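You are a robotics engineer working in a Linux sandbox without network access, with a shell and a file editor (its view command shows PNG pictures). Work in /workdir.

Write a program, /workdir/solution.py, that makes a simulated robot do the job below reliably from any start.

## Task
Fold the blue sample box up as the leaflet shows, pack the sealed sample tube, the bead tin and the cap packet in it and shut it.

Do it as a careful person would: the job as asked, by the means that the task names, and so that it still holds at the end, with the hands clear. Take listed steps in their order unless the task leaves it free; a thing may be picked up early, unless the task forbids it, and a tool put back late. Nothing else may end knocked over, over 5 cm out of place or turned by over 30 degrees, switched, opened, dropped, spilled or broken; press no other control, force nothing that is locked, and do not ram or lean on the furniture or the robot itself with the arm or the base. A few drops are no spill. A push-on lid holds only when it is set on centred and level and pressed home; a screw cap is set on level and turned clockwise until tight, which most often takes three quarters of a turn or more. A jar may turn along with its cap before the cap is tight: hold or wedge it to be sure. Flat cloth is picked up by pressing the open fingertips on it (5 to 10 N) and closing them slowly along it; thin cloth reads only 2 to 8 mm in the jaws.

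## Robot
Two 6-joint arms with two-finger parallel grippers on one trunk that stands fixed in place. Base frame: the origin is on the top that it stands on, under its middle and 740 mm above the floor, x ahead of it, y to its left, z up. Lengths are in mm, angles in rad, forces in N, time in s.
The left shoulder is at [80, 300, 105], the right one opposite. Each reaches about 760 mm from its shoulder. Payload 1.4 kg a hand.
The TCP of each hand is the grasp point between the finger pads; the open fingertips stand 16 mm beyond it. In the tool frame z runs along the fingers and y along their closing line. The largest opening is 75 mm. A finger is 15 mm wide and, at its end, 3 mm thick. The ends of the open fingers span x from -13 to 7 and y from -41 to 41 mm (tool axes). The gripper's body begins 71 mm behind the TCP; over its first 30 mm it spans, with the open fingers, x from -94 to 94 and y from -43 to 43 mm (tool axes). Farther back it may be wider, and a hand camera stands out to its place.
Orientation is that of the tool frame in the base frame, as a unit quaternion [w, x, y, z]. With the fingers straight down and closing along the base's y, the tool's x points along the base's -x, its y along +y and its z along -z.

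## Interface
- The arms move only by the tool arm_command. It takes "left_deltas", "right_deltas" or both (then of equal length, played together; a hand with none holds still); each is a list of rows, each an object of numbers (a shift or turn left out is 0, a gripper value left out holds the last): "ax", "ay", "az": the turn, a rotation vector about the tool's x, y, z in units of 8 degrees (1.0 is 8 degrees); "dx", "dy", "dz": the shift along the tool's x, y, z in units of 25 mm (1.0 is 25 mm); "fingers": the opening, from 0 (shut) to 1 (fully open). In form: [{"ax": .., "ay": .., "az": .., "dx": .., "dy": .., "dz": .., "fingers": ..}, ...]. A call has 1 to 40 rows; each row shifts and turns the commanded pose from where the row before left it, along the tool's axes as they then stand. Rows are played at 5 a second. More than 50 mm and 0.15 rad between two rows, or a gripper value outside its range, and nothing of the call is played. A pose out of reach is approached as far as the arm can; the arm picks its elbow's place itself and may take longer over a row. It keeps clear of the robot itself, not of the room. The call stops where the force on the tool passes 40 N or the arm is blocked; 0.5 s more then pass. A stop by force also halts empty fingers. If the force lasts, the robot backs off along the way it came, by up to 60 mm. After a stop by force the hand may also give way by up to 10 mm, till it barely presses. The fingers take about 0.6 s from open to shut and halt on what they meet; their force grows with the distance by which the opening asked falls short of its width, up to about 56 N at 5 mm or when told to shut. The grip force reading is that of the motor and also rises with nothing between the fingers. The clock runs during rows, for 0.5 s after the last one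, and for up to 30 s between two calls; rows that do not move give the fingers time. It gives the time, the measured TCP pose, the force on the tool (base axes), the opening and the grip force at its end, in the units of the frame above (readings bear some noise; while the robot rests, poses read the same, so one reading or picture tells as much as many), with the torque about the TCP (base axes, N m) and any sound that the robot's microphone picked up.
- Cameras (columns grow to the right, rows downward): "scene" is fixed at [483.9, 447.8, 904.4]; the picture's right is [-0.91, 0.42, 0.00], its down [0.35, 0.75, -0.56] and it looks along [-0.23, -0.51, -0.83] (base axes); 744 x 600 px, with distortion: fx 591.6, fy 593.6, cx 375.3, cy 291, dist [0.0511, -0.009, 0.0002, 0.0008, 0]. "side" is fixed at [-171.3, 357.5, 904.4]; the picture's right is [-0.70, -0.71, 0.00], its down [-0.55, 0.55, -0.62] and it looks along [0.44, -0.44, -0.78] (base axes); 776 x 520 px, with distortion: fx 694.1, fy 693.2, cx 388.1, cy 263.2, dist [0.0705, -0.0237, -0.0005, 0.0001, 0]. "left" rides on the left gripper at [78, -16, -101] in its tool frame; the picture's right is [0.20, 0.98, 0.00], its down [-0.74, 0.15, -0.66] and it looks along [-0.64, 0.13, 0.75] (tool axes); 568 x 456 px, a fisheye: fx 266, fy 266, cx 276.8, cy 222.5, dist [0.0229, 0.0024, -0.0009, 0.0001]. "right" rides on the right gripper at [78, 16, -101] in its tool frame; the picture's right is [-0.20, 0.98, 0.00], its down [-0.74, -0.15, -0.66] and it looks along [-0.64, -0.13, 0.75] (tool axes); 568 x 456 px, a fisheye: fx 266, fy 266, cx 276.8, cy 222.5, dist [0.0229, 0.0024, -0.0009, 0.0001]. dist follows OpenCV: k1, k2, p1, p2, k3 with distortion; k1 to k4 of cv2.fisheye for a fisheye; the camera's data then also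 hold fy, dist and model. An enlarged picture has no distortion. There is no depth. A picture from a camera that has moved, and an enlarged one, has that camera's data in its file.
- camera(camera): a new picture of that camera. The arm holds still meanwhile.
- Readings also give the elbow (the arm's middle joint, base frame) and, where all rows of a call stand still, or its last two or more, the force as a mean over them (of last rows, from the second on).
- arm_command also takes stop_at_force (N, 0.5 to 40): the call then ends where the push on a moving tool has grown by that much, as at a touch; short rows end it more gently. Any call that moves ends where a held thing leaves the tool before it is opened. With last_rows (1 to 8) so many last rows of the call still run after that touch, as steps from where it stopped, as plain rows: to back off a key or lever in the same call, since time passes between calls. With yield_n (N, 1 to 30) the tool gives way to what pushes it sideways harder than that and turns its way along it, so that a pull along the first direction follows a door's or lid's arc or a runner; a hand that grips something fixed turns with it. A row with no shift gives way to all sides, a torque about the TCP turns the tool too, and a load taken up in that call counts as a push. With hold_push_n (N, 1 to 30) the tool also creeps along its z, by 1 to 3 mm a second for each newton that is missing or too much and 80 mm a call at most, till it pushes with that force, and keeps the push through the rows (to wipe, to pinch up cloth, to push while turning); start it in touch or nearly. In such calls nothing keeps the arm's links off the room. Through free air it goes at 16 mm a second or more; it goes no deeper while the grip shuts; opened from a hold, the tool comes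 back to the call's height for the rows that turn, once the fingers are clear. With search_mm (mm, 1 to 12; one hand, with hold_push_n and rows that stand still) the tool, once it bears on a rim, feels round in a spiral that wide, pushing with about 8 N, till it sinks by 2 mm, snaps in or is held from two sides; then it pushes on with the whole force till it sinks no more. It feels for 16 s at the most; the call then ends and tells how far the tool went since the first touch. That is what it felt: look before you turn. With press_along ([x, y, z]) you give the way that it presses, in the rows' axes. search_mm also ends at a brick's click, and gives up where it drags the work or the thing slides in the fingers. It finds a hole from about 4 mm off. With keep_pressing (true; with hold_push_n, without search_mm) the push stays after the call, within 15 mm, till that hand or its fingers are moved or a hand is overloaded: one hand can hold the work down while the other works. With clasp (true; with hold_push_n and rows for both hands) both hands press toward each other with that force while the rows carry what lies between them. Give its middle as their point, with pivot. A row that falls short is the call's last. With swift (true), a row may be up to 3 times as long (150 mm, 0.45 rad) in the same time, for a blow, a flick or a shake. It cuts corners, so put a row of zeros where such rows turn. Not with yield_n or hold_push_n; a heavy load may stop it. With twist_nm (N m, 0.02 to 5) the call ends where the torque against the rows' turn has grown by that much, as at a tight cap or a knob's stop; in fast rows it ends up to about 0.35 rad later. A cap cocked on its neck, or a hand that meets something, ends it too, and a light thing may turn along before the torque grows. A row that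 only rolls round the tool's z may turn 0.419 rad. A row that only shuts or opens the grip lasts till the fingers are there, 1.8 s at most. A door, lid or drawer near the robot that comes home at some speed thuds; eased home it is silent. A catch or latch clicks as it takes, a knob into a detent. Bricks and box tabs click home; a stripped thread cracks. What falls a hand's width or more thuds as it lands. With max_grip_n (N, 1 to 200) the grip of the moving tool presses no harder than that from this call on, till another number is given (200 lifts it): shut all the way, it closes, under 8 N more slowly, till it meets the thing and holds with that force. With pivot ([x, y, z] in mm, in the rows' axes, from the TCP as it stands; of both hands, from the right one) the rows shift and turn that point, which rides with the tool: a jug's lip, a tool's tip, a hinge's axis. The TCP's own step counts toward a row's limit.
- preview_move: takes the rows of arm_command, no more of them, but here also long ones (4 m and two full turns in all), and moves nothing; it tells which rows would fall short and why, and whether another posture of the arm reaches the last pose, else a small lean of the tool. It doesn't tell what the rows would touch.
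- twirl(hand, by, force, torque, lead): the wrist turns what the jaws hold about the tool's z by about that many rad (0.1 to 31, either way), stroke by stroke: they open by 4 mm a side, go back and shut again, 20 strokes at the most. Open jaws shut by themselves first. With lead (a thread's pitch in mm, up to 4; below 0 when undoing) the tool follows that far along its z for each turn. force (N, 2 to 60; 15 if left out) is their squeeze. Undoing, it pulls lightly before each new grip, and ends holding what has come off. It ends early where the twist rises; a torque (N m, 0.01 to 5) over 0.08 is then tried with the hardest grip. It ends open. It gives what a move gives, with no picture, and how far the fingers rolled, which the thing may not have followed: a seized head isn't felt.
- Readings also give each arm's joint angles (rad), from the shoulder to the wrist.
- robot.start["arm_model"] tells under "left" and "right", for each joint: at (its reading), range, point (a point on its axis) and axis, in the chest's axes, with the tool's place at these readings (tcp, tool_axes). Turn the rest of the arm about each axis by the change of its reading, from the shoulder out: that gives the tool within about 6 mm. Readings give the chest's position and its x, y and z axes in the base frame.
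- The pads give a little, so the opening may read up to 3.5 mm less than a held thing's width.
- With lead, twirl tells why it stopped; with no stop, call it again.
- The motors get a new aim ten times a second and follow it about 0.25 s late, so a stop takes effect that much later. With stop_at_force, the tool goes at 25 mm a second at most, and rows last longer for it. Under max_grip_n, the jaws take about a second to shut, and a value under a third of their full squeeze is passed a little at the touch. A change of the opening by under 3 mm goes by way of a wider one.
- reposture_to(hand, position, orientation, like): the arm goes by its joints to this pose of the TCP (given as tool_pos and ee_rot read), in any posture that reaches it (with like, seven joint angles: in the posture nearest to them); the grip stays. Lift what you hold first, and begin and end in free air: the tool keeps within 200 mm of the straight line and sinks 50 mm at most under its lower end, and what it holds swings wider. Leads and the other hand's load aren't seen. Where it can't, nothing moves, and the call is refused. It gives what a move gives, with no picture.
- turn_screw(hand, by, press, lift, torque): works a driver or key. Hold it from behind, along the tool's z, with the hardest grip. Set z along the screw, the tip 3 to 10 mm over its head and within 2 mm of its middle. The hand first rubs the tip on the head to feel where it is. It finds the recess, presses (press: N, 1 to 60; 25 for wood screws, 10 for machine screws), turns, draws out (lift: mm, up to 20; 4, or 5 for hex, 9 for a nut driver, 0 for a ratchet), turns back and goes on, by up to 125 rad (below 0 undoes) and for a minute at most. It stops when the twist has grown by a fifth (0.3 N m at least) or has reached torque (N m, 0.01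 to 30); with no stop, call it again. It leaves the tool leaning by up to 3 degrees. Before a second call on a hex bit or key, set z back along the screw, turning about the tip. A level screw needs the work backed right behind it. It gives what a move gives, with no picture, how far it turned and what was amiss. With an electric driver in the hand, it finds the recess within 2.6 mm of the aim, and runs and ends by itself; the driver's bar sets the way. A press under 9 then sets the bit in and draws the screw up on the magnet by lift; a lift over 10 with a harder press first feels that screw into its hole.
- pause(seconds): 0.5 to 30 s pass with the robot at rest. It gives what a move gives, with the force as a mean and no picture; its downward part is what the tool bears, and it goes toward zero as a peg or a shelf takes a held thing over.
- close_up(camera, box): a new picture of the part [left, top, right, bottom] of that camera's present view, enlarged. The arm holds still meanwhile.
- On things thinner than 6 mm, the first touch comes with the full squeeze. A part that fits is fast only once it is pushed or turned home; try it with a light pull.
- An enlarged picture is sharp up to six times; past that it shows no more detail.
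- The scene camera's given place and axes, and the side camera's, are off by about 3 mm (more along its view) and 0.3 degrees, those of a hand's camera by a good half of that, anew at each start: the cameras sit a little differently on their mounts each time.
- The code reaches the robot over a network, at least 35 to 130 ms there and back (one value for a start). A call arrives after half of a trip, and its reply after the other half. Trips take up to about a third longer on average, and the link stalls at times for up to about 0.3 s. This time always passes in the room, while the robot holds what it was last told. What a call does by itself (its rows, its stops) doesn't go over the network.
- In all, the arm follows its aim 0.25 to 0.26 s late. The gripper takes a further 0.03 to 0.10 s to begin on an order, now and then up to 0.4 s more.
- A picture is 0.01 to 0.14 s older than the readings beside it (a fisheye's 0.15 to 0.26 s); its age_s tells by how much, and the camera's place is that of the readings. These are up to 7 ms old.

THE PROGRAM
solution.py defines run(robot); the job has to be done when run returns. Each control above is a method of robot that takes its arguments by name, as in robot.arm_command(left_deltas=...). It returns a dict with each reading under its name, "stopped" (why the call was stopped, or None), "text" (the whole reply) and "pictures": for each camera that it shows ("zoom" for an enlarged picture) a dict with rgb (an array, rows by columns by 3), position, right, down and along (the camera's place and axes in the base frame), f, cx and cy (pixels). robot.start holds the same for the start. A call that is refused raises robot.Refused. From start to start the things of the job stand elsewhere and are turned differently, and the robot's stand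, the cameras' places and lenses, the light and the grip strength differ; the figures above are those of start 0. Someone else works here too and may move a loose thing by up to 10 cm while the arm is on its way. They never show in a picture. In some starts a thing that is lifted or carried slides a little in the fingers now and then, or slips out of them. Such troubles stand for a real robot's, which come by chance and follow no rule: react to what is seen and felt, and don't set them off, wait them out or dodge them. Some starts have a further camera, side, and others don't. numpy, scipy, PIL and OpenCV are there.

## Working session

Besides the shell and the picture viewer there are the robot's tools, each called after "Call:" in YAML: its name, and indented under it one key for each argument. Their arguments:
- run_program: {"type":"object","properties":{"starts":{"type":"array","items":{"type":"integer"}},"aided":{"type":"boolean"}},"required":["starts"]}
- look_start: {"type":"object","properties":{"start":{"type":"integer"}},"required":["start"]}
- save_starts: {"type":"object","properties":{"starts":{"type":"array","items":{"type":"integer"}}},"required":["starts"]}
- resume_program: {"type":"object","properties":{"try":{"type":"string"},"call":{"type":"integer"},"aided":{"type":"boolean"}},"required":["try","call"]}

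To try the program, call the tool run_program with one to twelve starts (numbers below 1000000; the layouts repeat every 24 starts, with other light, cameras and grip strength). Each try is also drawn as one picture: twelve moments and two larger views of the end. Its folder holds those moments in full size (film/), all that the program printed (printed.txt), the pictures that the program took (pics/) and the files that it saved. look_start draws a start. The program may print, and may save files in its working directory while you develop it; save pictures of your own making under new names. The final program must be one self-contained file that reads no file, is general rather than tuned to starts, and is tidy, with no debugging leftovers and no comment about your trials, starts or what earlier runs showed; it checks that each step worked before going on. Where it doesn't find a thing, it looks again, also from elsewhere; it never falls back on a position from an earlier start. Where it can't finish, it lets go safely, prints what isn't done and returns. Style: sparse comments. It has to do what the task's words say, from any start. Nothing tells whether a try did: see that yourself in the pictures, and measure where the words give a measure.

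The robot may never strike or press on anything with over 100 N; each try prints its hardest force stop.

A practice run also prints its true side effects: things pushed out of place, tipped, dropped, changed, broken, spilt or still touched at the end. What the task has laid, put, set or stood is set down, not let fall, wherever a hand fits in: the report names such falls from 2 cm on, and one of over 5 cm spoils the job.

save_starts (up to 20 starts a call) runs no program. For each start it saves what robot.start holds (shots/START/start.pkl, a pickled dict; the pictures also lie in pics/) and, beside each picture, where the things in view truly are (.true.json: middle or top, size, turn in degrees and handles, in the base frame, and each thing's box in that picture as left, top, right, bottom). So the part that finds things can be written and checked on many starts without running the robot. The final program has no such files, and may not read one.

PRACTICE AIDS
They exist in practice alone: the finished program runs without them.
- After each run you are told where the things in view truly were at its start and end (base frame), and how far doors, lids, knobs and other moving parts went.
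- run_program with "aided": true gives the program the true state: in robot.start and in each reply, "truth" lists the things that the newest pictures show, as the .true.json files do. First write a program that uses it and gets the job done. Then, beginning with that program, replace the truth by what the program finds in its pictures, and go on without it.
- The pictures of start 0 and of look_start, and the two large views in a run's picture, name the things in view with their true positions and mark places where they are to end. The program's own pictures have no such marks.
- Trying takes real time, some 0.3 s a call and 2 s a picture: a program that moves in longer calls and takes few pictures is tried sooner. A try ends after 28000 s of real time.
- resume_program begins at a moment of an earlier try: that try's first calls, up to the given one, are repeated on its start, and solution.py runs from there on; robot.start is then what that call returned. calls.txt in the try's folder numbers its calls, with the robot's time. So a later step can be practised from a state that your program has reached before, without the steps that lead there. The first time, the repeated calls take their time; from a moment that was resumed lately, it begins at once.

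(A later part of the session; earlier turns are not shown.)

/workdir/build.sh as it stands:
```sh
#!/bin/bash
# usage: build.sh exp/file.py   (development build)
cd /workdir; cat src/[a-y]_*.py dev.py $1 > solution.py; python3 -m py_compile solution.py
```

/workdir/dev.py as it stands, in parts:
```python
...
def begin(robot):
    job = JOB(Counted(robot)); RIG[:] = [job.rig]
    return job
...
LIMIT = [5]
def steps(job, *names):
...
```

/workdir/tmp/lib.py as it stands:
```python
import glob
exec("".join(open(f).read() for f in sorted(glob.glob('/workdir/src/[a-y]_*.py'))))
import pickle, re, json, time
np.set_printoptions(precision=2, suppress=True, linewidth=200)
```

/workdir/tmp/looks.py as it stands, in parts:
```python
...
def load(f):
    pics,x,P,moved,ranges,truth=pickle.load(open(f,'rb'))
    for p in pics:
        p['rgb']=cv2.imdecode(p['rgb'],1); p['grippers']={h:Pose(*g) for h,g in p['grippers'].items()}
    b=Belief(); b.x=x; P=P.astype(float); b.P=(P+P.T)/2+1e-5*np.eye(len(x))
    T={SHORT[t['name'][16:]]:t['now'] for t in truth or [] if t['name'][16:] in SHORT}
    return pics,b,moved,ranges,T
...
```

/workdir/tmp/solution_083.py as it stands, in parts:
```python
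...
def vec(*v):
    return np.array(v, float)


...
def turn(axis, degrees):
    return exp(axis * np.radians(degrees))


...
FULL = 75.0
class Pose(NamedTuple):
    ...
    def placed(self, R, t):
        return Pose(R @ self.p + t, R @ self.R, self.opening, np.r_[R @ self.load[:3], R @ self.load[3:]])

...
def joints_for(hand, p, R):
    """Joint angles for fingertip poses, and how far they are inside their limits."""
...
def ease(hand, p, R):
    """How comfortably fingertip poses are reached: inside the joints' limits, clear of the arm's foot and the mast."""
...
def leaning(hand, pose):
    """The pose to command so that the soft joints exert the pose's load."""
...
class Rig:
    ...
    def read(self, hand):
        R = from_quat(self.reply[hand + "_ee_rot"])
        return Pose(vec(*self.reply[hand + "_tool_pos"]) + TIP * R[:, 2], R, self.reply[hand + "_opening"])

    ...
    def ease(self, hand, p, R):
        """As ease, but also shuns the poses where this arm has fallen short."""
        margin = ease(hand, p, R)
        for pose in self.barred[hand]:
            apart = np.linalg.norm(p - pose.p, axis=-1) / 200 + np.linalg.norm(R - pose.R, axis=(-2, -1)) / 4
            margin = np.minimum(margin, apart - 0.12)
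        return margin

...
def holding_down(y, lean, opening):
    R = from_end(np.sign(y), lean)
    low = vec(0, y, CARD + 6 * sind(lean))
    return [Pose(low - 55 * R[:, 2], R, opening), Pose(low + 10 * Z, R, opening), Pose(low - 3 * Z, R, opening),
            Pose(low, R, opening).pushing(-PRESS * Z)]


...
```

View /workdir/runs/083_start123/film.png

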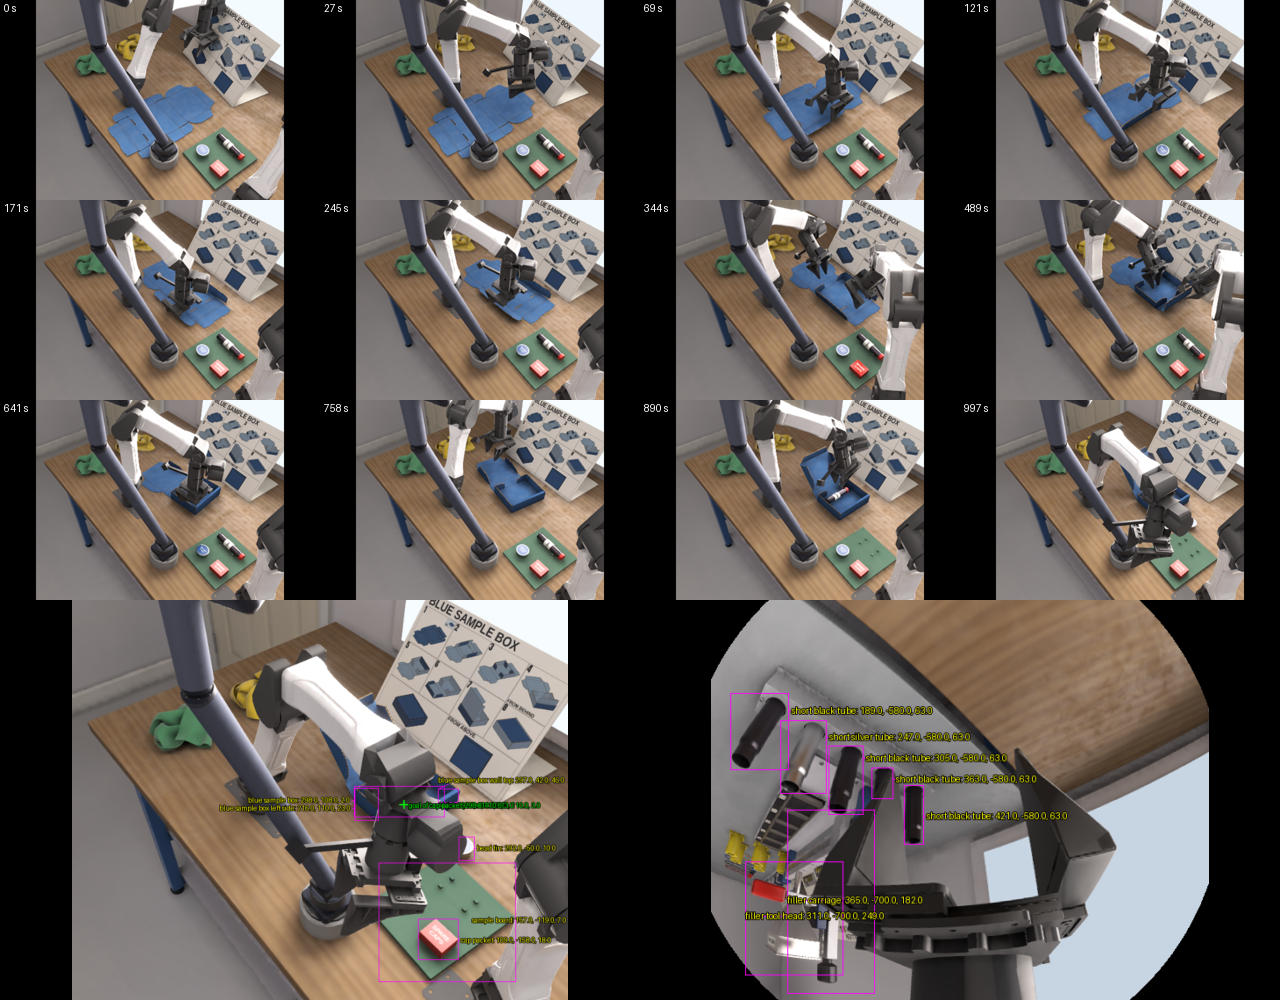

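```bash
cd /workdir && cat src/a_kin.py; sed -n 495,540p runs/083_start123/calls.txt | tr '\n' ';'; ls runs/083_start123/pics | tail -16; sed -n 120,227p runs/083_start108/calls.txt | awk '{printf "%s %s %s; ", $1,$2,substr($4,1,3)}'
```

```text
"""Folds the blue sample box, packs the tube, the tin and the packet, and shuts it."""
import re
from contextlib import suppress
from itertools import product
from typing import NamedTuple

import cv2
import numpy as np
from scipy.ndimage import map_coordinates
from scipy.spatial import ConvexHull, cKDTree
from scipy.spatial.transform import Rotation

X, Y, Z = np.eye(3)
DOWN = np.diag([-1.0, 1.0, -1.0])


class Trouble(Exception):
    """A step that could not be done."""


class Bump(Trouble):
    """A move was stopped by the force on the hand."""


class Slip(Trouble):
    """What was carried has left the fingers."""


def vec(*v):
    return np.array(v, float)


def unit(v):
    return v / np.linalg.norm(v, axis=-1, keepdims=True)


def exp(w):
    return cv2.Rodrigues(np.asarray(w, float))[0]


def log(R):
    return Rotation.from_matrix(R).as_rotvec()


def turn(axis, degrees):
    return exp(axis * np.radians(degrees))


def from_quat(q):
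    return Rotation.from_quat([q[1], q[2], q[3], q[0]]).as_matrix()


def wrap(degrees):
    return (degrees + 180) % 360 - 180


def sind(a):
    return np.sin(np.radians(a))


def cosd(a):
    return np.cos(np.radians(a))


# ---------------------------------------------------------------- the arms

SIGN = {"left": 1, "right": -1}
FOOT = {hand: vec(60, 300 * s, 105) for hand, s in SIGN.items()}
KEEP_OUT = [(vec(73, 0, -109), 93), (vec(-31, 0, -75), 131), (vec(-28, 0, -251), 91)]
UPPER, FORE, BEND, WRIST = 264.0, 252.23, 0.2402, 74.0
WRIST_TO_TIP = vec(44.0, 0, 182.3)
TIP = 16.0
JOINT_LOW = vec(-2.583, -1.536, 0.035, -1.536, -1.536, -2.059)
JOINT_HIGH = vec(2.583, 2.059, 3.054, 1.536, 1.536, 2.059)
SAG = vec(0, 0.08, 0.05, 0.65, 0.5, 0)
GIVE = (1 / vec(220, 240, 240, 19, 16, 9) + np.radians(SAG)) / 1000
FULL = 75.0


class Pose(NamedTuple):
    """Place and axes of the fingertips, their opening, and the force and moment that they exert."""
    p: np.ndarray
    R: np.ndarray
    opening: float
    load: np.ndarray = np.zeros(6)

    def shifted(self, by):
        return self._replace(p=self.p + by)

    def opened(self, opening):
        return self._replace(opening=opening)

    def placed(self, R, t):
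        return Pose(R @ self.p + t, R @ self.R, self.opening, np.r_[R @ self.load[:3], R @ self.load[3:]])

    def pushing(self, force, at=None):
        return self._replace(load=np.r_[force, np.cross((self.p if at is None else at) - self.p, force)])


def chain(hand, q):
    """Joint points, joint axes, and the place and axes of the fingertips."""
    yaw = exp(Z * q[0])
    pitch = q[1:4].sum()
    points = [FOOT[hand], FOOT[hand] + 20 * yaw[:, 0]]
    for length, a in ((UPPER, q[1]), (FORE, q[1] + q[2] - BEND), (WRIST, pitch)):
        points.append(points[-1] + length * (yaw @ vec(np.sin(a), 0, np.cos(a))))
    wrist = yaw @ exp(Y * pitch)
    R = wrist @ exp(X * q[4]) @ exp(Z * q[5])
    axes = [Z, yaw[:, 1], yaw[:, 1], yaw[:, 1], wrist[:, 0], R[:, 2]]
    return np.array(points + points[-1:]), np.array(axes), points[-1] + R @ WRIST_TO_TIP, R


def joints_for(hand, p, R):
    """Joint angles for fingertip poses, and how far they are inside their limits."""
    w = p - R @ WRIST_TO_TIP - FOOT[hand]
    yaw = np.arctan2(w[..., 1], w[..., 0])
    c, s = np.cos(yaw)[..., None], np.sin(yaw)[..., None]
    ahead, across = c * R[..., 0, :] + s * R[..., 1, :], c * R[..., 1, :] - s * R[..., 0, :]
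    pitch = np.arctan2(ahead[..., 2], R[..., 2, 2]) % (2 * np.pi)
    x, z = np.hypot(w[..., 0], w[..., 1]) - 20 - WRIST * np.sin(pitch), w[..., 2] - WRIST * np.cos(pitch)
    stretch = (x * x + z * z - UPPER ** 2 - FORE ** 2) / (2 * UPPER * FORE)
    elbow = np.arccos(np.clip(stretch, -1, 1))
    lift = np.arctan2(x, z) - np.arctan2(FORE * np.sin(elbow), UPPER + FORE * np.cos(elbow))
    q = np.stack([yaw, lift, elbow + BEND, pitch - lift - elbow - BEND,
                  -np.arcsin(np.clip(across[..., 2], -1, 1)), np.arctan2(across[..., 0], across[..., 1])], -1)
    return q, np.minimum(np.minimum(q - JOINT_LOW, JOINT_HIGH - q).min(-1), 2 * (1 - stretch))


def ease(hand, p, R):
    """How comfortably fingertip poses are reached: inside the joints' limits, clear of the arm's foot and the mast."""
    q, margin = joints_for(hand, p, R)
    margin = np.minimum(margin, 1.35 + SIGN[hand] * q[..., 0])
    for middle, radius in KEEP_OUT:
        at = p + R @ middle
        x, y, z = np.moveaxis(at - FOOT[hand], -1, 0)
        nearest = np.minimum(np.sqrt(x * x + y * y + np.maximum(z, 0) ** 2) - 20, np.hypot(at[..., 0], at[..., 1]) - 25)
        margin = np.minimum(margin, (nearest - radius) / 200)
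    return margin


def feasible(hand, pose):
    """The same place without a load, the axes turned as far as the joints' limits demand."""
    R = pose.R
    for _ in range(4):
        R = chain(hand, np.clip(joints_for(hand, pose.p, R)[0], JOINT_LOW + 0.08, JOINT_HIGH - 0.08))[3]
    return Pose(pose.p, R, pose.opening)


def leaning(hand, pose):
    """The pose to command so that the soft joints exert the pose's load."""
    if not pose.load.any():
        return pose
    q = joints_for(hand, pose.p, pose.R)[0]
    points, axes, tip, _ = chain(hand, q)
    torque = (axes * (np.cross(tip - points, pose.load[:3]) + pose.load[3:])).sum(1)
    return Pose(*chain(hand, q + torque * GIVE)[2:], pose.opening)


def weight_torques(hand, q):
    points, axes, _, R = chain(hand, q)
    masses = ((1.47, points[1:3].mean(0), 2), (0.98, points[2:4].mean(0), 3),
              (0.87, points[4], 5), (0.6, points[4] + R @ vec(10, 0, 70), 6))
    torque = np.zeros(6)
    for kg, at, count in masses:
        d, a = at - points[:count], axes[:count]
        torque[:count] += 0.00981 * kg * (d[:, 0] * a[:, 1] - d[:, 1] * a[:, 0])
    return torque


class Solid:
    """A convex body, given by its corners."""

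    def __init__(self, corners):
        hull = ConvexHull(corners)
        self.corners = np.asarray(corners, float)[hull.vertices]
        self.planes = np.unique(hull.equations.round(5), axis=0)

    def hides(self, eye, points, margin=0.0):
        a = self.planes[:, :3] @ eye + self.planes[:, 3] - margin
        b = points @ self.planes[:, :3].T + self.planes[:, 3] - margin
        t = a / np.where(np.abs(a - b) < 1e-9, 1e-9, a - b)
        enter = np.where((a > 0) & (b <= 0), t, 0).max(1)
        leave = np.where((a <= 0) & (b > 0), t, 1).min(1)
        return (enter < leave) & ~((a > 0) & (b > 0)).any(1)

    def distance(self, points):
        return (points @ self.planes[:, :3].T + self.planes[:, 3]).max(1)


def block(x, y, z):
    return Solid([(a, b, c) for a in x for b in y for c in z])


def finger_slab(side, *levels):
    return Solid([(x, side * y, z) for z, back, thick in levels for x in (back, 6) for y in (0, thick)])


FINGER = {s: [finger_slab(s, (0, -5, 2), (-26, -30, 7.5)), finger_slab(s, (-26, -30, 7.5), (-50, -55, 19)),
              finger_slab(s, (-50, -55, 19), (-66, -94, 27), (-80, -94, 27))] for s in (1, -1)}
PALM = [block((-94, 6), (-47, 47), (-103, -80)), block((-94, -14), (-30, 30), (-210, -103))]
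LENS = {h: block((62, 94), (-16 * s - 16, -16 * s + 16), (-133, -101)) for h, s in SIGN.items()}
UNDERSIDE = np.array([(x, y, max(x, -66)) for x in (0, -30, -60, -94) for y in (-40, 0, 40)] + [(78, 0, -101)], float)


def gripper_points(pose):
    """Points on the fingers, the palm and the camera."""
    points = [(x, s * (pose.opening / 2 + y), -h) for s in (1, -1) for h in range(0, 67, 6)
              for x in np.linspace(-5 - h, 6, 2 + h // 9) for y in (0, np.interp(h, (0, 26, 50, 66), (2, 7.5, 19, 27)))]
    points += [(x, y, -h) for x in (-94, -60, -25, 6) for y in (-47, 0, 47) for h in (80, 103)]
    return np.array(points + [(94, -32, -101), (94, 32, -101)]) @ pose.R.T + pose.p


def gripper_parts(hand, p, R, opening):
    parts = [(solid, p + R[:, 1] * s * opening / 2, R) for s in (1, -1) for solid in FINGER[s]]
    return parts + [(solid, p, R) for solid in PALM + [LENS[hand]]]
495 885.6 s arm_command;496 885.6 s camera;497 885.7 s close_up;498 887.2 s arm_command;499 888.2 s arm_command;500 890.4 s arm_command;501 891.3 s arm_command;502 891.4 s camera;503 892.7 s preview_move;504 895.9 s arm_command;505 895.9 s camera;506 897.5 s arm_command;507 901.5 s arm_command;508 902.4 s arm_command;509 910.4 s arm_command;510 910.5 s camera;511 910.5 s close_up;512 911.9 s arm_command;513 912.9 s arm_command;514 915.0 s arm_command;515 916.0 s arm_command;516 916.0 s camera;517 917.4 s preview_move;518 925.8 s arm_command;519 929.2 s arm_command;520 929.2 s camera;521 931.4 s arm_command;522 931.4 s camera;523 933.2 s arm_command;524 933.2 s camera;525 937.2 s arm_command;526 943.2 s arm_command;527 943.3 s camera;528 945.0 s arm_command;529 946.2 s arm_command;530 947.1 s arm_command;531 948.2 s arm_command;532 949.3 s arm_command;533 950.2 s arm_command;534 951.2 s arm_command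;535 952.2 s arm_command;536 953.2 s arm_command;537 954.1 s arm_command;538 955.0 s arm_command;539 956.1 s arm_command;540 957.3 s arm_command;558_left.json
558_left.png
563_left.json
563_left.png
564_zoom.json
564_zoom.png
569_left.json
569_left.png
573_right.json
573_right.png
575_right.json
575_right.png
577_right.json
577_right.png
581_left.json
581_left.png
120 197.0 clo; 121 199.9 arm; 122 206.1 arm; 123 206.2 cam; 124 207.2 arm; 125 208.9 arm; 126 209.8 arm; 127 211.0 arm; 128 211.0 cam; 129 211.1 clo; 130 211.1 clo; 131 212.8 arm; 132 214.9 arm; 133 216.9 arm; 134 223.1 arm; 135 227.7 arm; 136 230.0 arm; 137 230.1 cam; 138 230.2 clo; 139 230.2 clo; 140 238.5 arm; 141 238.5 cam; 142 241.3 arm; 143 246.1 arm; 144 246.2 cam; 145 246.2 clo; 146 250.4 arm; 147 256.2 arm; 148 256.2 cam; 149 257.3 arm; 150 260.1 arm; 151 261.9 arm; 152 263.7 arm; 153 269.9 arm; 154 274.5 arm; 155 277.4 arm; 156 277.4 cam; 157 277.5 clo; 158 277.6 clo; 159 285.0 arm; 160 290.8 arm; 161 290.8 cam; 162 292.1 arm; 163 293.6 arm; 164 294.4 arm; 165 295.4 arm; 166 297.5 arm; 167 299.3 arm; 168 305.4 arm; 169 310.0 arm; 170 312.9 arm; 171 312.9 cam; 172 313.0 clo; 173 313.0 clo; 174 319.8 arm; 175 325.0 arm; 176 326.8 arm; 177 332.2 arm; 178 336.8 arm; 179 339.6 arm; 180 339.6 cam; 181 339.7 clo; 182 339.8 clo; 183 345.4 arm; 184 351.7 arm; 185 351.8 cam; 186 353.5 arm; 187 355.4 arm; 188 357.2 arm; 189 363.0 arm; 190 367.6 arm; 191 370.4 arm; 192 370.4 cam; 193 370.5 clo; 194 370.6 clo; 195 376.7 arm; 196 382.8 arm; 197 382.8 cam; 198 383.8 arm; 199 385.6 arm; 200 387.4 arm; 201 389.2 arm; 202 395.2 arm; 203 399.8 arm; 204 402.5 arm; 205 402.5 cam; 206 402.6 clo; 207 402.6 clo; 208 408.2 arm; 209 414.0 arm; 210 414.1 cam; 211 415.3 arm; 212 416.8 arm; 213 418.7 arm; 214 420.5 arm; 215 421.3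 arm; 216 425.9 arm; 217 426.9 arm; 218 432.8 arm; 219 435.3 arm; 220 435.4 cam; 221 435.5 clo; 222 435.5 clo; 223 441.6 arm; 224 446.8 arm; 225 448.6 arm; 226 453.6 arm; 227 458.2 arm; 
```

```bash
cd /workdir && python - <<'E'
import json,glob,cv2,numpy as np
fs=sorted(glob.glob('runs/083_start123/pics/*.json'))[-9:]
ims=[]
for f in fs:
    d=json.load(open(f)); print(f[-15:], {k:np.round(d[k],2).tolist() for k in ('position','along','down') if k in d})
    im=cv2.resize(cv2.imread(f[:-4]+'png'),(426,342)); cv2.putText(im,f[-15:],(5,20),0,0.7,(0,255,255),2); ims.append(im)
cv2.imwrite('tmp/m.png',np.vstack([np.hstack(ims[i:i+3]) for i in (0,3,6)]))
fs=sorted(glob.glob('runs/083_start108/pics/*.json'))[-45:]
for f in fs:
    if 'zoom' in f: continue
    d=json.load(open(f)); print(f[-15:], {k:np.round(d[k],2).tolist() for k in ('position','along') if k in d})
E
```

```text
s/555_left.json {'position': [183.5, 124.7, 166.1], 'along': [0.85, 0.06, -0.52], 'down': [0.5, 0.21, 0.84]}
s/558_left.json {'position': [76.6, -103.8, 214.5], 'along': [0.24, 0.23, -0.94], 'down': [0.73, 0.6, 0.33]}
s/563_left.json {'position': [326.3, -35.7, 195.3], 'along': [-0.42, -0.19, -0.89], 'down': [-0.89, -0.1, 0.44]}
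s/564_zoom.json {'position': [-331.7, -403.0, 846.0], 'along': [0.43, 0.55, -0.71], 'down': [-0.44, -0.56, -0.7]}
s/569_left.json {'position': [327.5, -36.4, 203.5], 'along': [-0.42, -0.19, -0.89], 'down': [-0.89, -0.1, 0.44]}
/573_right.json {'position': [187.9, -31.2, 144.2], 'along': [0.81, -0.16, -0.56], 'down': [0.53, -0.2, 0.82]}
/575_right.json {'position': [146.5, -116.5, 217.9], 'along': [0.76, 0.27, -0.59], 'down': [0.59, 0.09, 0.8]}
/577_right.json {'position': [79.4, -132.7, 244.3], 'along': [0.6, 0.17, -0.78], 'down': [0.76, 0.19, 0.62]}
s/581_left.json {'position': [-151.0, -46.1, 271.2], 'along': [0.19, -0.29, -0.94], 'down': [0.93, -0.26, 0.27]}
/106_right.json {'position': [277.7, -323.0, 166.5], 'along': [0.61, 0.35, -0.71]}
/118_right.json {'position': [258.1, -305.9, 167.4], 'along': [0.61, 0.37, -0.7]}
/130_right.json {'position': [244.8, -293.5, 167.1], 'along': [0.59, 0.38, -0.71]}
/138_right.json {'position': [221.4, -273.1, 165.8], 'along': [0.58, 0.41, -0.71]}
/141_right.json {'position': [215.3, -299.8, 175.0], 'along': [0.55, 0.43, -0.72]}
/145_right.json {'position': [394.5, -312.1, 180.4], 'along': [0.17, 0.66, -0.73]}
s/149_left.json {'position': [322.2, 35.7, 132.9], 'along': [0.13, -0.87, -0.48]}
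/155_right.json {'position': [204.6, -447.5, 131.1], 'along': [0.28, 0.9, -0.33]}
/165_right.json {'position': [226.2, -214.9, 244.3], 'along': [0.52, -0.44, -0.73]}
/170_right.json {'position': [209.3, -278.7, 174.1], 'along': [0.24, 0.67, -0.71]}
/173_right.json {'position': [217.9, -260.1, 175.3], 'along': [0.39, 0.6, -0.7]}
s/178_left.json {'position': [397.8, 19.4, 136.5], 'along': [-0.09, -0.89, -0.46]}
/187_right.json {'position': [207.8, -122.9, 221.1], 'along': [0.65, -0.52, -0.56]}
s/193_left.json {'position': [400.7, 22.2, 133.2], 'along': [-0.1, -0.88, -0.47]}
/204_right.json {'position': [213.3, -123.4, 223.2], 'along': [0.65, -0.52, -0.56]}
/214_right.json {'position': [173.9, -204.0, 216.7], 'along': [0.84, -0.14, -0.52]}
s/220_left.json {'position': [403.4, 18.6, 133.0], 'along': [-0.08, -0.88, -0.46]}
/228_right.json {'position': [174.6, -203.3, 218.4], 'along': [0.84, -0.14, -0.53]}
s/233_left.json {'position': [399.1, 19.7, 131.3], 'along': [-0.09, -0.88, -0.47]}
/242_right.json {'position': [181.1, -202.5, 215.5], 'along': [0.84, -0.14, -0.52]}
s/248_left.json {'position': [399.9, 20.2, 134.0], 'along': [-0.1, -0.87, -0.47]}
/259_right.json {'position': [178.2, -205.0, 218.1], 'along': [0.84, -0.14, -0.52]}
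```

View /workdir/tmp/m.png

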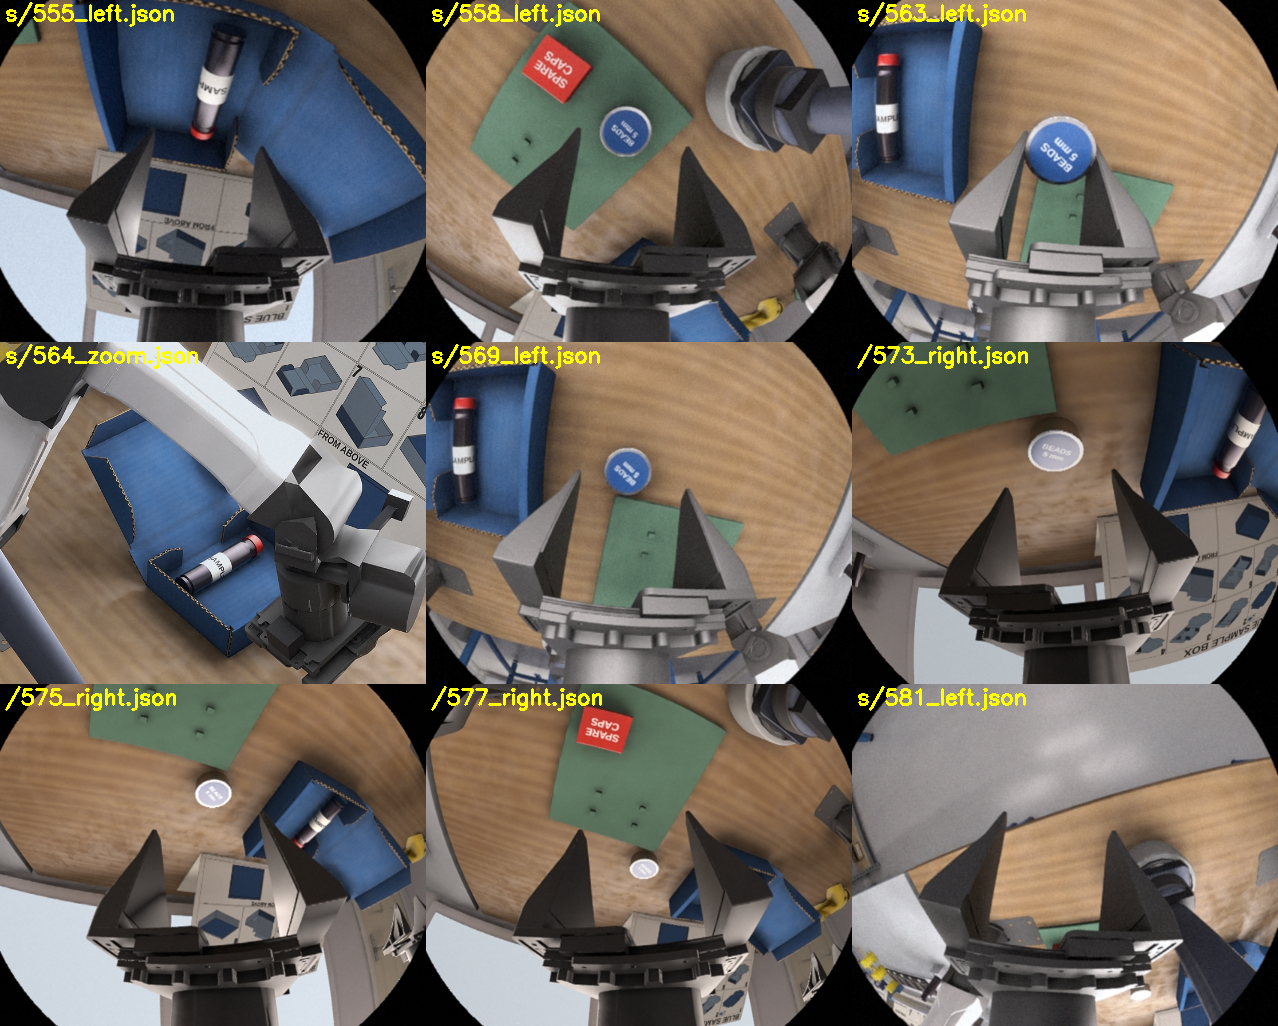

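```bash
cd /workdir && cat src/e_things.py; grep -n "def holding_down" -A14 src/f_strokes.py; grep -n "def ear_sweep" -A22 src/f_strokes.py; ls runs/08*/find*tin.pkl | wc -l; ls runs/0*/find*.pkl | wc -l; ls exp | tr '\n' ' '; ls tmp/*.py | tr '\n' ' '
```

```text
# ---------------------------------------------------------------- the things to pack

def disc(radius, z):
    return np.array([(radius * cosd(a), radius * sind(a), z) for a in range(0, 360, 15)])


def barrel(start, end, radius=13.0):
    return np.array([(x, radius * cosd(a), 13 + radius * sind(a)) for x in (start, end) for a in range(0, 360, 30)])


class Thing(NamedTuple):
    """Its body, the height at which it is matched, its patches of colour, its widths by the jaws' turn,
    its place in the box, and the score from which a match is trusted."""
    body: Solid
    level: float
    patches: dict
    turns: range
    widths: dict
    berth: tuple
    sure: float


PACKET = block((-25, 25), (-20, 20), (0, 20))
THINGS = {
    "sample tube": Thing(Solid(barrel(-58.5, 58.5)), 13,
                         {"red": [barrel(47, 58.5, 12)], "pale": [barrel(-23, 7)], "dark": [barrel(-58, -25), barrel(9, 45)]},
                         range(0, 360, 10), {0: 26, 180: 26}, (0, 31), 0.44),
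    "bead tin": Thing(Solid(np.vstack([disc(23, 0), disc(23, 20)])), 20, {}, range(1),
                      dict.fromkeys(range(0, 360, 30), 46), (-31, -21), 0.62),
    "cap packet": Thing(PACKET, 20, {"red": [PACKET.corners]}, range(0, 180, 10),
                        {0: 40, 180: 40, 90: 50, 270: 50}, (33, -21), 0.62),
}


def colours(rgb):
    r, g, b = np.moveaxis(rgb.astype(np.float32), -1, 0)
    low, high = rgb.min(-1).astype(np.float32), rgb.max(-1).astype(np.float32)
    light = np.median(low[high > 0]) if high.any() else 0
    grey = ~greenness(rgb) & (high - low < 0.3 * high + 8) & (high > 0)
    tint = (b - r) / (b + r + 20)
    return {"red": r - g > 2 * np.abs(g - b) + 0.12 * r + 8, "blue": (tint > 0.07) & (b > 1.06 * g), "tint": 7 * tint.clip(0, 0.6),
            "pale": (low > 1.3 * light) & ~greenness(rgb), "dark": grey & (low < 1.6 * light) & (g < r + 5) & (b > 0.88 * r - 2)}


def balance(on, off):
    return (on / max(on.sum(), 1) - off / max(off.sum(), 1)).astype(np.float32)


def tin_stencils(step):
    """A blue label inside a metal rim, which is less blue all the way round."""
    x, y, _ = np.moveaxis(table_grid((-24, 24.1), (-24, 24.1), 0, step), -1, 0)
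    radius, sector = np.hypot(x, y), np.degrees(np.arctan2(y, x)) % 360 // 60
    label, rim = np.abs(radius - 16.5) < 2.5, np.abs(radius - 22) < 1.3
    return [("blue", balance(radius < 19, radius < 0))] + [("tint", balance(label & (sector == k), rim & (sector == k))) for k in range(6)]


def stencils(name, yaw, eye, step):
    """For each of the thing's colours, what it should cover and what it should leave free, as seen from the eye."""
    thing, half = THINGS[name], int(80 / step if name == "sample tube" else 56 / step)
    patches = [(k, patch @ turn(Z, yaw).T) for k, group in enumerate(thing.patches.values(), 1) for patch in group]
    canvas = np.zeros((2 * half + 1, 2 * half + 1), np.uint8)
    for k, p in sorted(patches, key=lambda patch: -np.linalg.norm(patch[1].mean(0) - eye)):
        flat = (eye + (p - eye) * (eye[2] - thing.level) / (eye[2] - p[:, 2:]))[:, :2] / step + half
        cv2.fillConvexPoly(canvas, cv2.convexHull(np.round(flat * 16).astype(np.int32)), k, shift=4)
    aways = [cv2.distanceTransform(np.uint8(canvas != k + 1), cv2.DIST_L2, 3) * step for k in range(len(thing.patches))]
    return [(colour, balance(away == 0, (away > 0) & (away < 7))) for colour, away in zip(thing.patches, aways)]


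def match_thing(name, view, around, span, step, turns):
    """The best match within the span around a place on what the thing lies on: score from 0 to 1, place and turn."""
    best, maps = (-1,), None
    for yaw in turns:
        patterns = stencils(name, yaw, view[1] - around, step) or tin_stencils(step)
        edge = len(patterns[0][1]) // 2
        if maps is None:
            grid = table_grid(*[c + vec(-1, 1) * (span + edge * step) for c in around[:2]], around[2] + THINGS[name].level, step)
            maps = colours(seen_from_above(*view, grid))
        parts = np.array([cv2.matchTemplate(maps[colour].astype(np.float32), stencil, cv2.TM_CCORR) for colour, stencil in patterns])
        sure = parts.clip(0, 1)
        _, score, _, at = cv2.minMaxLoc(np.sqrt(sure.mean(0) * sure.min(0)) + parts.min(0).clip(0) / 20)
        best = max(best, (score, *grid[at[1] + edge, at[0] + edge, :2], yaw))
    return best[0], vec(*best[1:3], around[2]), best[3]


def find_thing(name, view, around, span):
    if name == "bead tin":
        return match_thing(name, view, around, span, 1.0, [0])
    _, at, yaw = match_thing(name, view, around, span, 2.0, THINGS[name].turns)
    return match_thing(name, view, at, 12, 1.0, np.arange(yaw - 10, yaw + 11, 2))
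97:def holding_down(y, lean, opening):
98-    R = from_end(np.sign(y), lean)
99-    low = vec(0, y, CARD + 6 * sind(lean))
100-    return [Pose(low - 55 * R[:, 2], R, opening), Pose(low + 10 * Z, R, opening), Pose(low - 3 * Z, R, opening),
101-            Pose(low, R, opening).pushing(-PRESS * Z)]
102-
103-
104-def ear_sweep(frames, name, lean, first):
105-    """One fingertip goes round the ear's crease and pushes the ear before it, low down, where the side gives least."""
106-    end, side = np.sign(PANELS[name][1][1]), int(name[-1] + "1")
107-    radius, peak = (36, 165) if end > 0 else (41, 146)
108-    height, opening = 12.0, 36
109-    finger = np.array([(x, y, -h) for h in range(0, 45, 2) for x in (6, -5 - h) for y in (0, 2 + 0.21 * h)])
110-    side_R, side_t = frames[PANELS[name][0]]
111-    poses = []
104:def ear_sweep(frames, name, lean, first):
105-    """One fingertip goes round the ear's crease and pushes the ear before it, low down, where the side gives least."""
106-    end, side = np.sign(PANELS[name][1][1]), int(name[-1] + "1")
107-    radius, peak = (36, 165) if end > 0 else (41, 146)
108-    height, opening = 12.0, 36
109-    finger = np.array([(x, y, -h) for h in range(0, 45, 2) for x in (6, -5 - h) for y in (0, 2 + 0.21 * h)])
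110-    side_R, side_t = frames[PANELS[name][0]]
111-    poses = []
112-    for angle in np.linspace(first, peak, 2 + int((peak - first) / 9)):
113-        roll = turn(Y, side * np.interp(angle, (40, 100), (14, 0)))
114-        R, outward = roll @ from_end(end, lean), side * roll[:, 0]
115-        points = finger * (1, np.sign(R[:, 1] @ outward), 1) @ R.T
116-        F = side_R @ turn(PANELS[name][2], angle)
117-        inward, along = F[:, 2], end * F[:, 1]
118-        touch = side_R @ vec(side * (80 + height), end * 65.7, CARD / 2) + side_t + radius * along
119-        touch = vec(touch[0] - side * np.interp(angle, (0, 25, 55, 100), (0, 11, 9, 0)), touch[1], height)
120-        depth = np.where(points[:, 2] < 41 - height, points @ inward, -99)
121-        weights = np.exp((depth - depth.max()) / 2.5)
122-        tip = touch - (depth.max() + CARD / 2) * inward - weights @ (points @ along) / weights.sum() * along
123-        tip = vec(tip[0], tip[1] if angle > 15 else end * (68 + radius), height)
124-        poses.append(Pose(tip - outward * opening / 2, R, opening))
125-    return poses
126-
186
709
c1.py c2.py e1.py e10.py e2.py e3.py e4.py e5.py e6.py e7.py e8.py e9.py f1.py p1.py p2.py r1.py r2.py r3.py r4.py r5.py r6.py w1.py w2.py w3.py tmp/cal.py tmp/cal2.py tmp/collect.py tmp/dstat.py tmp/e.py tmp/e1.py tmp/e2.py tmp/e3.py tmp/e4.py tmp/e5.py tmp/e6.py tmp/e7.py tmp/final.py tmp/fit0.py tmp/fitbody.py tmp/geo.py tmp/land.py tmp/lb.py tmp/lib.py tmp/looks.py tmp/m.py tmp/maps.py tmp/solution_083.py tmp/t.py tmp/t1.py tmp/t2.py tmp/t3.py tmp/t4.py tmp/t_bare.py tmp/t_find.py tmp/t_items.py tmp/t_maps.py tmp/t_scan.py tmp/t_scan2.py tmp/t_tin.py tmp/tube.py tmp/tube2.py tmp/vf.py tmp/ways.py tmp/ways2.py 
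```

```bash
cd /workdir && cat > tmp/r108.py <<'E'
exec(open('tmp/solution_083.py').read())
np.set_printoptions(precision=2, suppress=True, linewidth=200)
R,t=turn(Z,165),vec(349,-227,0)
hold=holding_down(-100,25,FULL)
for h in hold:
    p=h.placed(R,t); q,m=joints_for('left',p.p,p.R); l=leaning('left',p)
    print(p.p,q,m,ease('left',p.p,p.R),'lean',l.p,joints_for('left',l.p,l.R))
E
python tmp/r108.py; grep -rh "out of reach" runs/0[78]*/out.txt | sed 's/.*\[\x27/[/' | cut -c1-260 | sort | uniq -c | sort -rn | head -20
```

```text
[ 380.9  -107.96   55.48] [-0.84  0.93  0.69  1.27  0.36  0.94] 0.19730027042904386 0.19730027042904386 lean [ 380.9  -107.96   55.48] (array([-0.84,  0.93,  0.69,  1.27,  0.36,  0.94]), np.float64(0.19730027042904386))
[ 374.88 -130.41   15.64] [-0.88  0.99  0.75  1.14  0.35  0.9 ] 0.25099225762147426 0.25099225762147426 lean [ 374.88 -130.41   15.64] (array([-0.88,  0.99,  0.75,  1.14,  0.35,  0.9 ]), np.float64(0.25099225762147426))
[ 374.88 -130.41    2.64] [-0.88  0.98  0.81  1.09  0.35  0.9 ] 0.3132197521679281 0.3132197521679281 lean [ 374.88 -130.41    2.64] (array([-0.88,  0.98,  0.81,  1.09,  0.35,  0.9 ]), np.float64(0.3132197521679281))
[ 374.88 -130.41    5.64] [-0.88  0.98  0.79  1.1   0.35  0.9 ] 0.29931008787462954 0.29931008787462954 lean [ 363.14 -104.11  -33.23] (array([-0.88,  1.04,  0.82,  1.15,  0.31,  0.9 ]), np.float64(0.33113222800063724))
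     13 TROUBLE pack a pose was out of reach
     12 TROUBLE turn_ears a pose was out of reach
      3 [right hand out of reach, approached as far as the arm can: row 2 (row 2: joint 4 at its end (1 is at the shoulder); short by 7.0 mm and 0.017 rad)']
      3 [left hand out of reach, approached as far as the arm can: row 3 (row 3: the arm would meet the other arm; short by 16.0 mm and 0.0 rad)']
      2 [right hand out of reach, approached as far as the arm can: row 4 (row 4: joint 4 at its end (1 is at the shoulder); short by 5.0 mm and 0.017 rad)']
      2 [left hand out of reach, approached as far as the arm can: row 4 (row 4: joint 6 at its end (1 is at the shoulder); short by 19.0 mm and 0.052 rad)']
      2 TROUBLE raise_sides a pose was out of reach
      1 [right hand out of reach, approached as far as the arm can: row 2 (row 2: the arm would meet the other arm; short by 16.0 mm and 0.035 rad)']
      1 [right hand out of reach, approached as far as the arm can: row 2 (row 2: joint 6 at its end (1 is at the shoulder); short by 5.0 mm and 0.0 rad)']
      1 [right hand out of reach, approached as far as the arm can: row 2 (row 2: joint 4 at its end (1 is at the shoulder); short by 9.0 mm and 0.035 rad)']
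      1 [right hand out of reach, approached as far as the arm can: row 2 (row 2: joint 4 at its end (1 is at the shoulder); short by 8.0 mm and 0.035 rad)']
      1 [right hand out of reach, approached as far as the arm can: row 1 (row 1: joint 4 at its end (1 is at the shoulder); short by 6.0 mm and 0.0 rad)']
      1 [left hand out of reach, approached as far as the arm can: row 4 (row 4: joint 6 at its end (1 is at the shoulder); short by 4.0 mm and 0.017 rad)']
      1 [left hand out of reach, approached as far as the arm can: row 4 (row 4: joint 6 at its end (1 is at the shoulder); short by 19.0 mm and 0.07 rad)']
      1 [left hand out of reach, approached as far as the arm can: row 3 (row 3: the arm would meet the other arm; short by 11.0 mm and 0.0 rad)']
      1 [left hand out of reach, approached as far as the arm can: row 25 (row 25: the arm would meet the other arm; short by 12.0 mm and 0.035 rad)']
      1 [left hand out of reach, approached as far as the arm can: row 12 (row 12: the arm would meet the other arm; short by 18.0 mm and 0.052 rad)']
      1 [left hand out of reach, approached as far as the arm can: row 12 (row 12: the arm would meet the other arm; short by 11.0 mm and 0.035 rad)']
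      1 [left hand out of reach, approached as far as the arm can: row 1 (row 1: the arm would meet the other arm; short by 22.0 mm and 0.0 rad)']
      1 [left hand out of reach, approached as far as the arm can: row 1 (row 1: the arm would meet the other arm; short by 15.0 mm and 0.0 rad)']
```

```bash
cd /workdir && grep -rn -B7 "the other arm" runs/0[78]*/out.txt | cut -c1-250 | grep -v "seen" | head -70; cat tmp/t_tin.py
```

```text
runs/073_start20/out.txt-1-===== survey
runs/073_start20/out.txt:4:4.2 #5 calibrate:1246 |l [-40.7 -47.5 100.2] d[0. 0. 0.] r[0. 0. 0.] F[-2 -3 -1] o74.9 g0 box 228 -243 -142 z2 t0  ['left hand out of reach, approached as far as the arm can: row 12 (row 12: the arm would meet the other arm
runs/073_start20/out.txt-6-6.7 #7 calibrate:1246 |l [-44.2 -72.6 77.2] d[0. 0. 0.] r[0. 0. 0.] F[1 1 0] o74.9 g0  
runs/073_start20/out.txt-8-10.2 #9 calibrate:1246 |l [-43.3 -70.6 82.6] d[ 0.9 -0. 2.6] r[ 0.2 -0.3 0.5] F[ 0 -2 0] o74.9 g0  
runs/073_start20/out.txt-10-12.6 #11 calibrate:1246 |l [-33.6 -41.6 62.1] d[0.9 0.5 2.1] r[ 0.3 -0.2 0. ] F[1 2 1] o74.9 g0  
runs/073_start20/out.txt:12:13.5 #13 park:1213 |l [-31.5 -41.1 81.3] d[0. 0. 0.] r[0. 0. 0.] F[-1 -1 -1] o74.9 g0  ['left hand out of reach, approached as far as the arm can: row 1 (row 1: the arm would meet the other arm; short by 22.0 mm and 0.0 ra
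runs/073_start20/out.txt-13-TROUBLE survey a pose was out of reach
runs/073_start20/out.txt:14:14.7 #14 withdraw:1311 |l [-31.4 -41. 81.4] d[0. 0. 0.] r[0. 0. 0.] F[-1 -1 0] o74.9 g0  ['left hand out of reach, approached as far as the arm can: row 3 (row 3: the arm would meet the other arm; short by 16.0 mm and 0.0 
--
runs/073_start8/out.txt-1-===== survey
runs/073_start8/out.txt:4:4.0 #5 calibrate:1246 |l [ 59.9 -46.2 100.6] d[0. 0. 0.] r[0. 0. 0.] F[ 2 0 -1] o75.0 g0 box 228 -235 122 z2 t0  ['left hand out of reach, approached as far as the arm can: row 12 (row 12: the arm would meet the other arm; s
--
runs/075_start39/out.txt-146-243.7 #135 park:1222 |l [ 26.5 -595.5 159.8] d[-5.2 0.7 -0.2] r[-0.2 -0.1 -0.5] F[0 0 0] o75.0 g0  
runs/075_start39/out.txt-147-246.5 #136 carry:1441 |r [ 79.7 -10.5 61.8] d[-1.8 1.5 -0.2] r[-0. -0.2 0.1] F[ 0 -1 0] o48.0 g0  
runs/075_start39/out.txt-149-249.6 #138 carry:1443 |r [79.2 -9.6 22.7] d[-2.3 2.4 0.7] r[ 0.4 0.1 -0.2] F[0 0 0] o2.0 g60 box 334 -169 180 z2 t0 side+=90  
runs/075_start39/out.txt-150-254.6 #139 carry:1447 |r [ 93.3 -12.7 66.7] d[-1. 2.7 -0.8] r[ 0.3 0.1 -0. ] F[ 0 1 -1] o47.7 g0 box 325 -167 180 z2 t0 side+=82  
runs/075_start39/out.txt-152-station [27] 32.4s [ 329.  -169.2 -180.4] margin 0.09 crowd 0
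runs/075_start39/out.txt:153:261.5 #142 turn_ears:1548 |l [ -7.1 -135.3 82.1] d[0. 0. 0.] r[0. 0. 0.] F[0 0 1] o36.3 g0  ['left hand out of reach, approached as far as the arm can: row 25 (row 25: the arm would meet the other arm; short by 12.0 mm an
runs/075_start39/out.txt-154-TROUBLE turn_ears a pose was out of reach
runs/075_start39/out.txt:155:262.8 #143 withdraw:1323 |l [ -6.8 -137.8 85. ] d[0. 0. 0.] r[0. 0. 0.] F[-1 0 -1] o36.3 g0  ['left hand out of reach, approached as far as the arm can: row 3 (row 3: the arm would meet the other arm; short by 11.0 mm and
runs/075_start39/out.txt:156:264.0 #144 withdraw:1323 |l [ -6.9 -137.7 85. ] d[0. 0. 0.] r[0. 0. 0.] F[ 0 0 -1] o36.3 g0  ['left hand out of reach, approached as far as the arm can: row 3 (row 3: the arm would meet the other arm; short by 16.0 mm and
runs/075_start39/out.txt:157:265.3 #145 withdraw:1323 |l [ -6.9 -137.7 85.1] d[0. 0. 0.] r[0. 0. 0.] F[ 0 0 -1] o36.3 g0  ['left hand out of reach, approached as far as the arm can: row 3 (row 3: the arm would meet the other arm; short by 16.0 mm and
runs/075_start39/out.txt:158:266.1 #146 park:1222 |l [ -6.9 -137.7 85.2] d[0. 0. 0.] r[0. 0. 0.] F[ 0 0 -1] o36.3 g0  ['left hand out of reach, approached as far as the arm can: row 1 (row 1: the arm would meet the other arm; short by 15.0 mm and 0.0
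--
runs/080_start70/out.txt-192-309.2 #177 carry:1454 |r [ 80.7 -12.9 63.4] d[-0.8 -0.9 1.4] r[ 0.1 -0. -0.1] F[ 0 -1 0] o48.5 g0  
runs/080_start70/out.txt-194-311.9 #179 carry:1456 |r [ 80.8 -11.8 23.3] d[-0.7 0.1 1.3] r[ 0. 0.2 -0. ] F[ 0 1 -1] o2.0 g59 box 338 -190 179 z2 t0 side+=90  
runs/080_start70/out.txt-195-316.7 #180 carry:1460 |r [106.8 -0. 69.2] d[-1.4 -2.4 1.7] r[ 0. -0.1 0.2] F[0 0 0] o47.9 g0 box 314 -200 -180 z2 t0 side+=82  
runs/080_start70/out.txt-197-station [27] 31.8s [ 314.  -194.1  180. ] margin 0.08 crowd 4
runs/080_start70/out.txt-198-323.7 #183 turn_ears:1565 |l [ -1.8 -126.6 80.8] d[-1.8 -1.7 0.9] r[-0.2 0.2 0.1] F[-1 1 0] o36.0 g0  
runs/080_start70/out.txt:199:325.2 #184 hold_down:1547 |r [83.5 -9.6 71.6] d[0. 0. 0.] r[0. 0. 0.] F[ 1 1 -1] o50.8 g0  ['right hand out of reach, approached as far as the arm can: row 2 (row 2: the arm would meet the other arm; short by 16.0 mm and 
exec(open('/workdir/tmp/lib.py').read())
import sys
rows=[]
for f in sorted(glob.glob(sys.argv[1]+'/find*tin.pkl')):
    name,view,around,span,truth=pickle.load(open(f,'rb'))
    T=[t for t in truth if t['name']=='bead tin'][0]['centre']
    im=seen_from_above(*view,table_grid((T[0]-45,T[0]+45),(T[1]-45,T[1]+45),T[2]+10,0.33))
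    rows.append(im); 
cv2.imwrite('/workdir/tmp/v.png',np.hstack(rows)[...,::-1])
```

```bash
cd /workdir && cat > exp/g1.py <<'E'
def run(robot):
    job = begin(robot); LIMIT[0] = 2
    try: steps(job, "survey", "raise_sides", "turn_ears")
    except RuntimeError: return
E
./build.sh exp/g1.py
```

```text
(no output)
```

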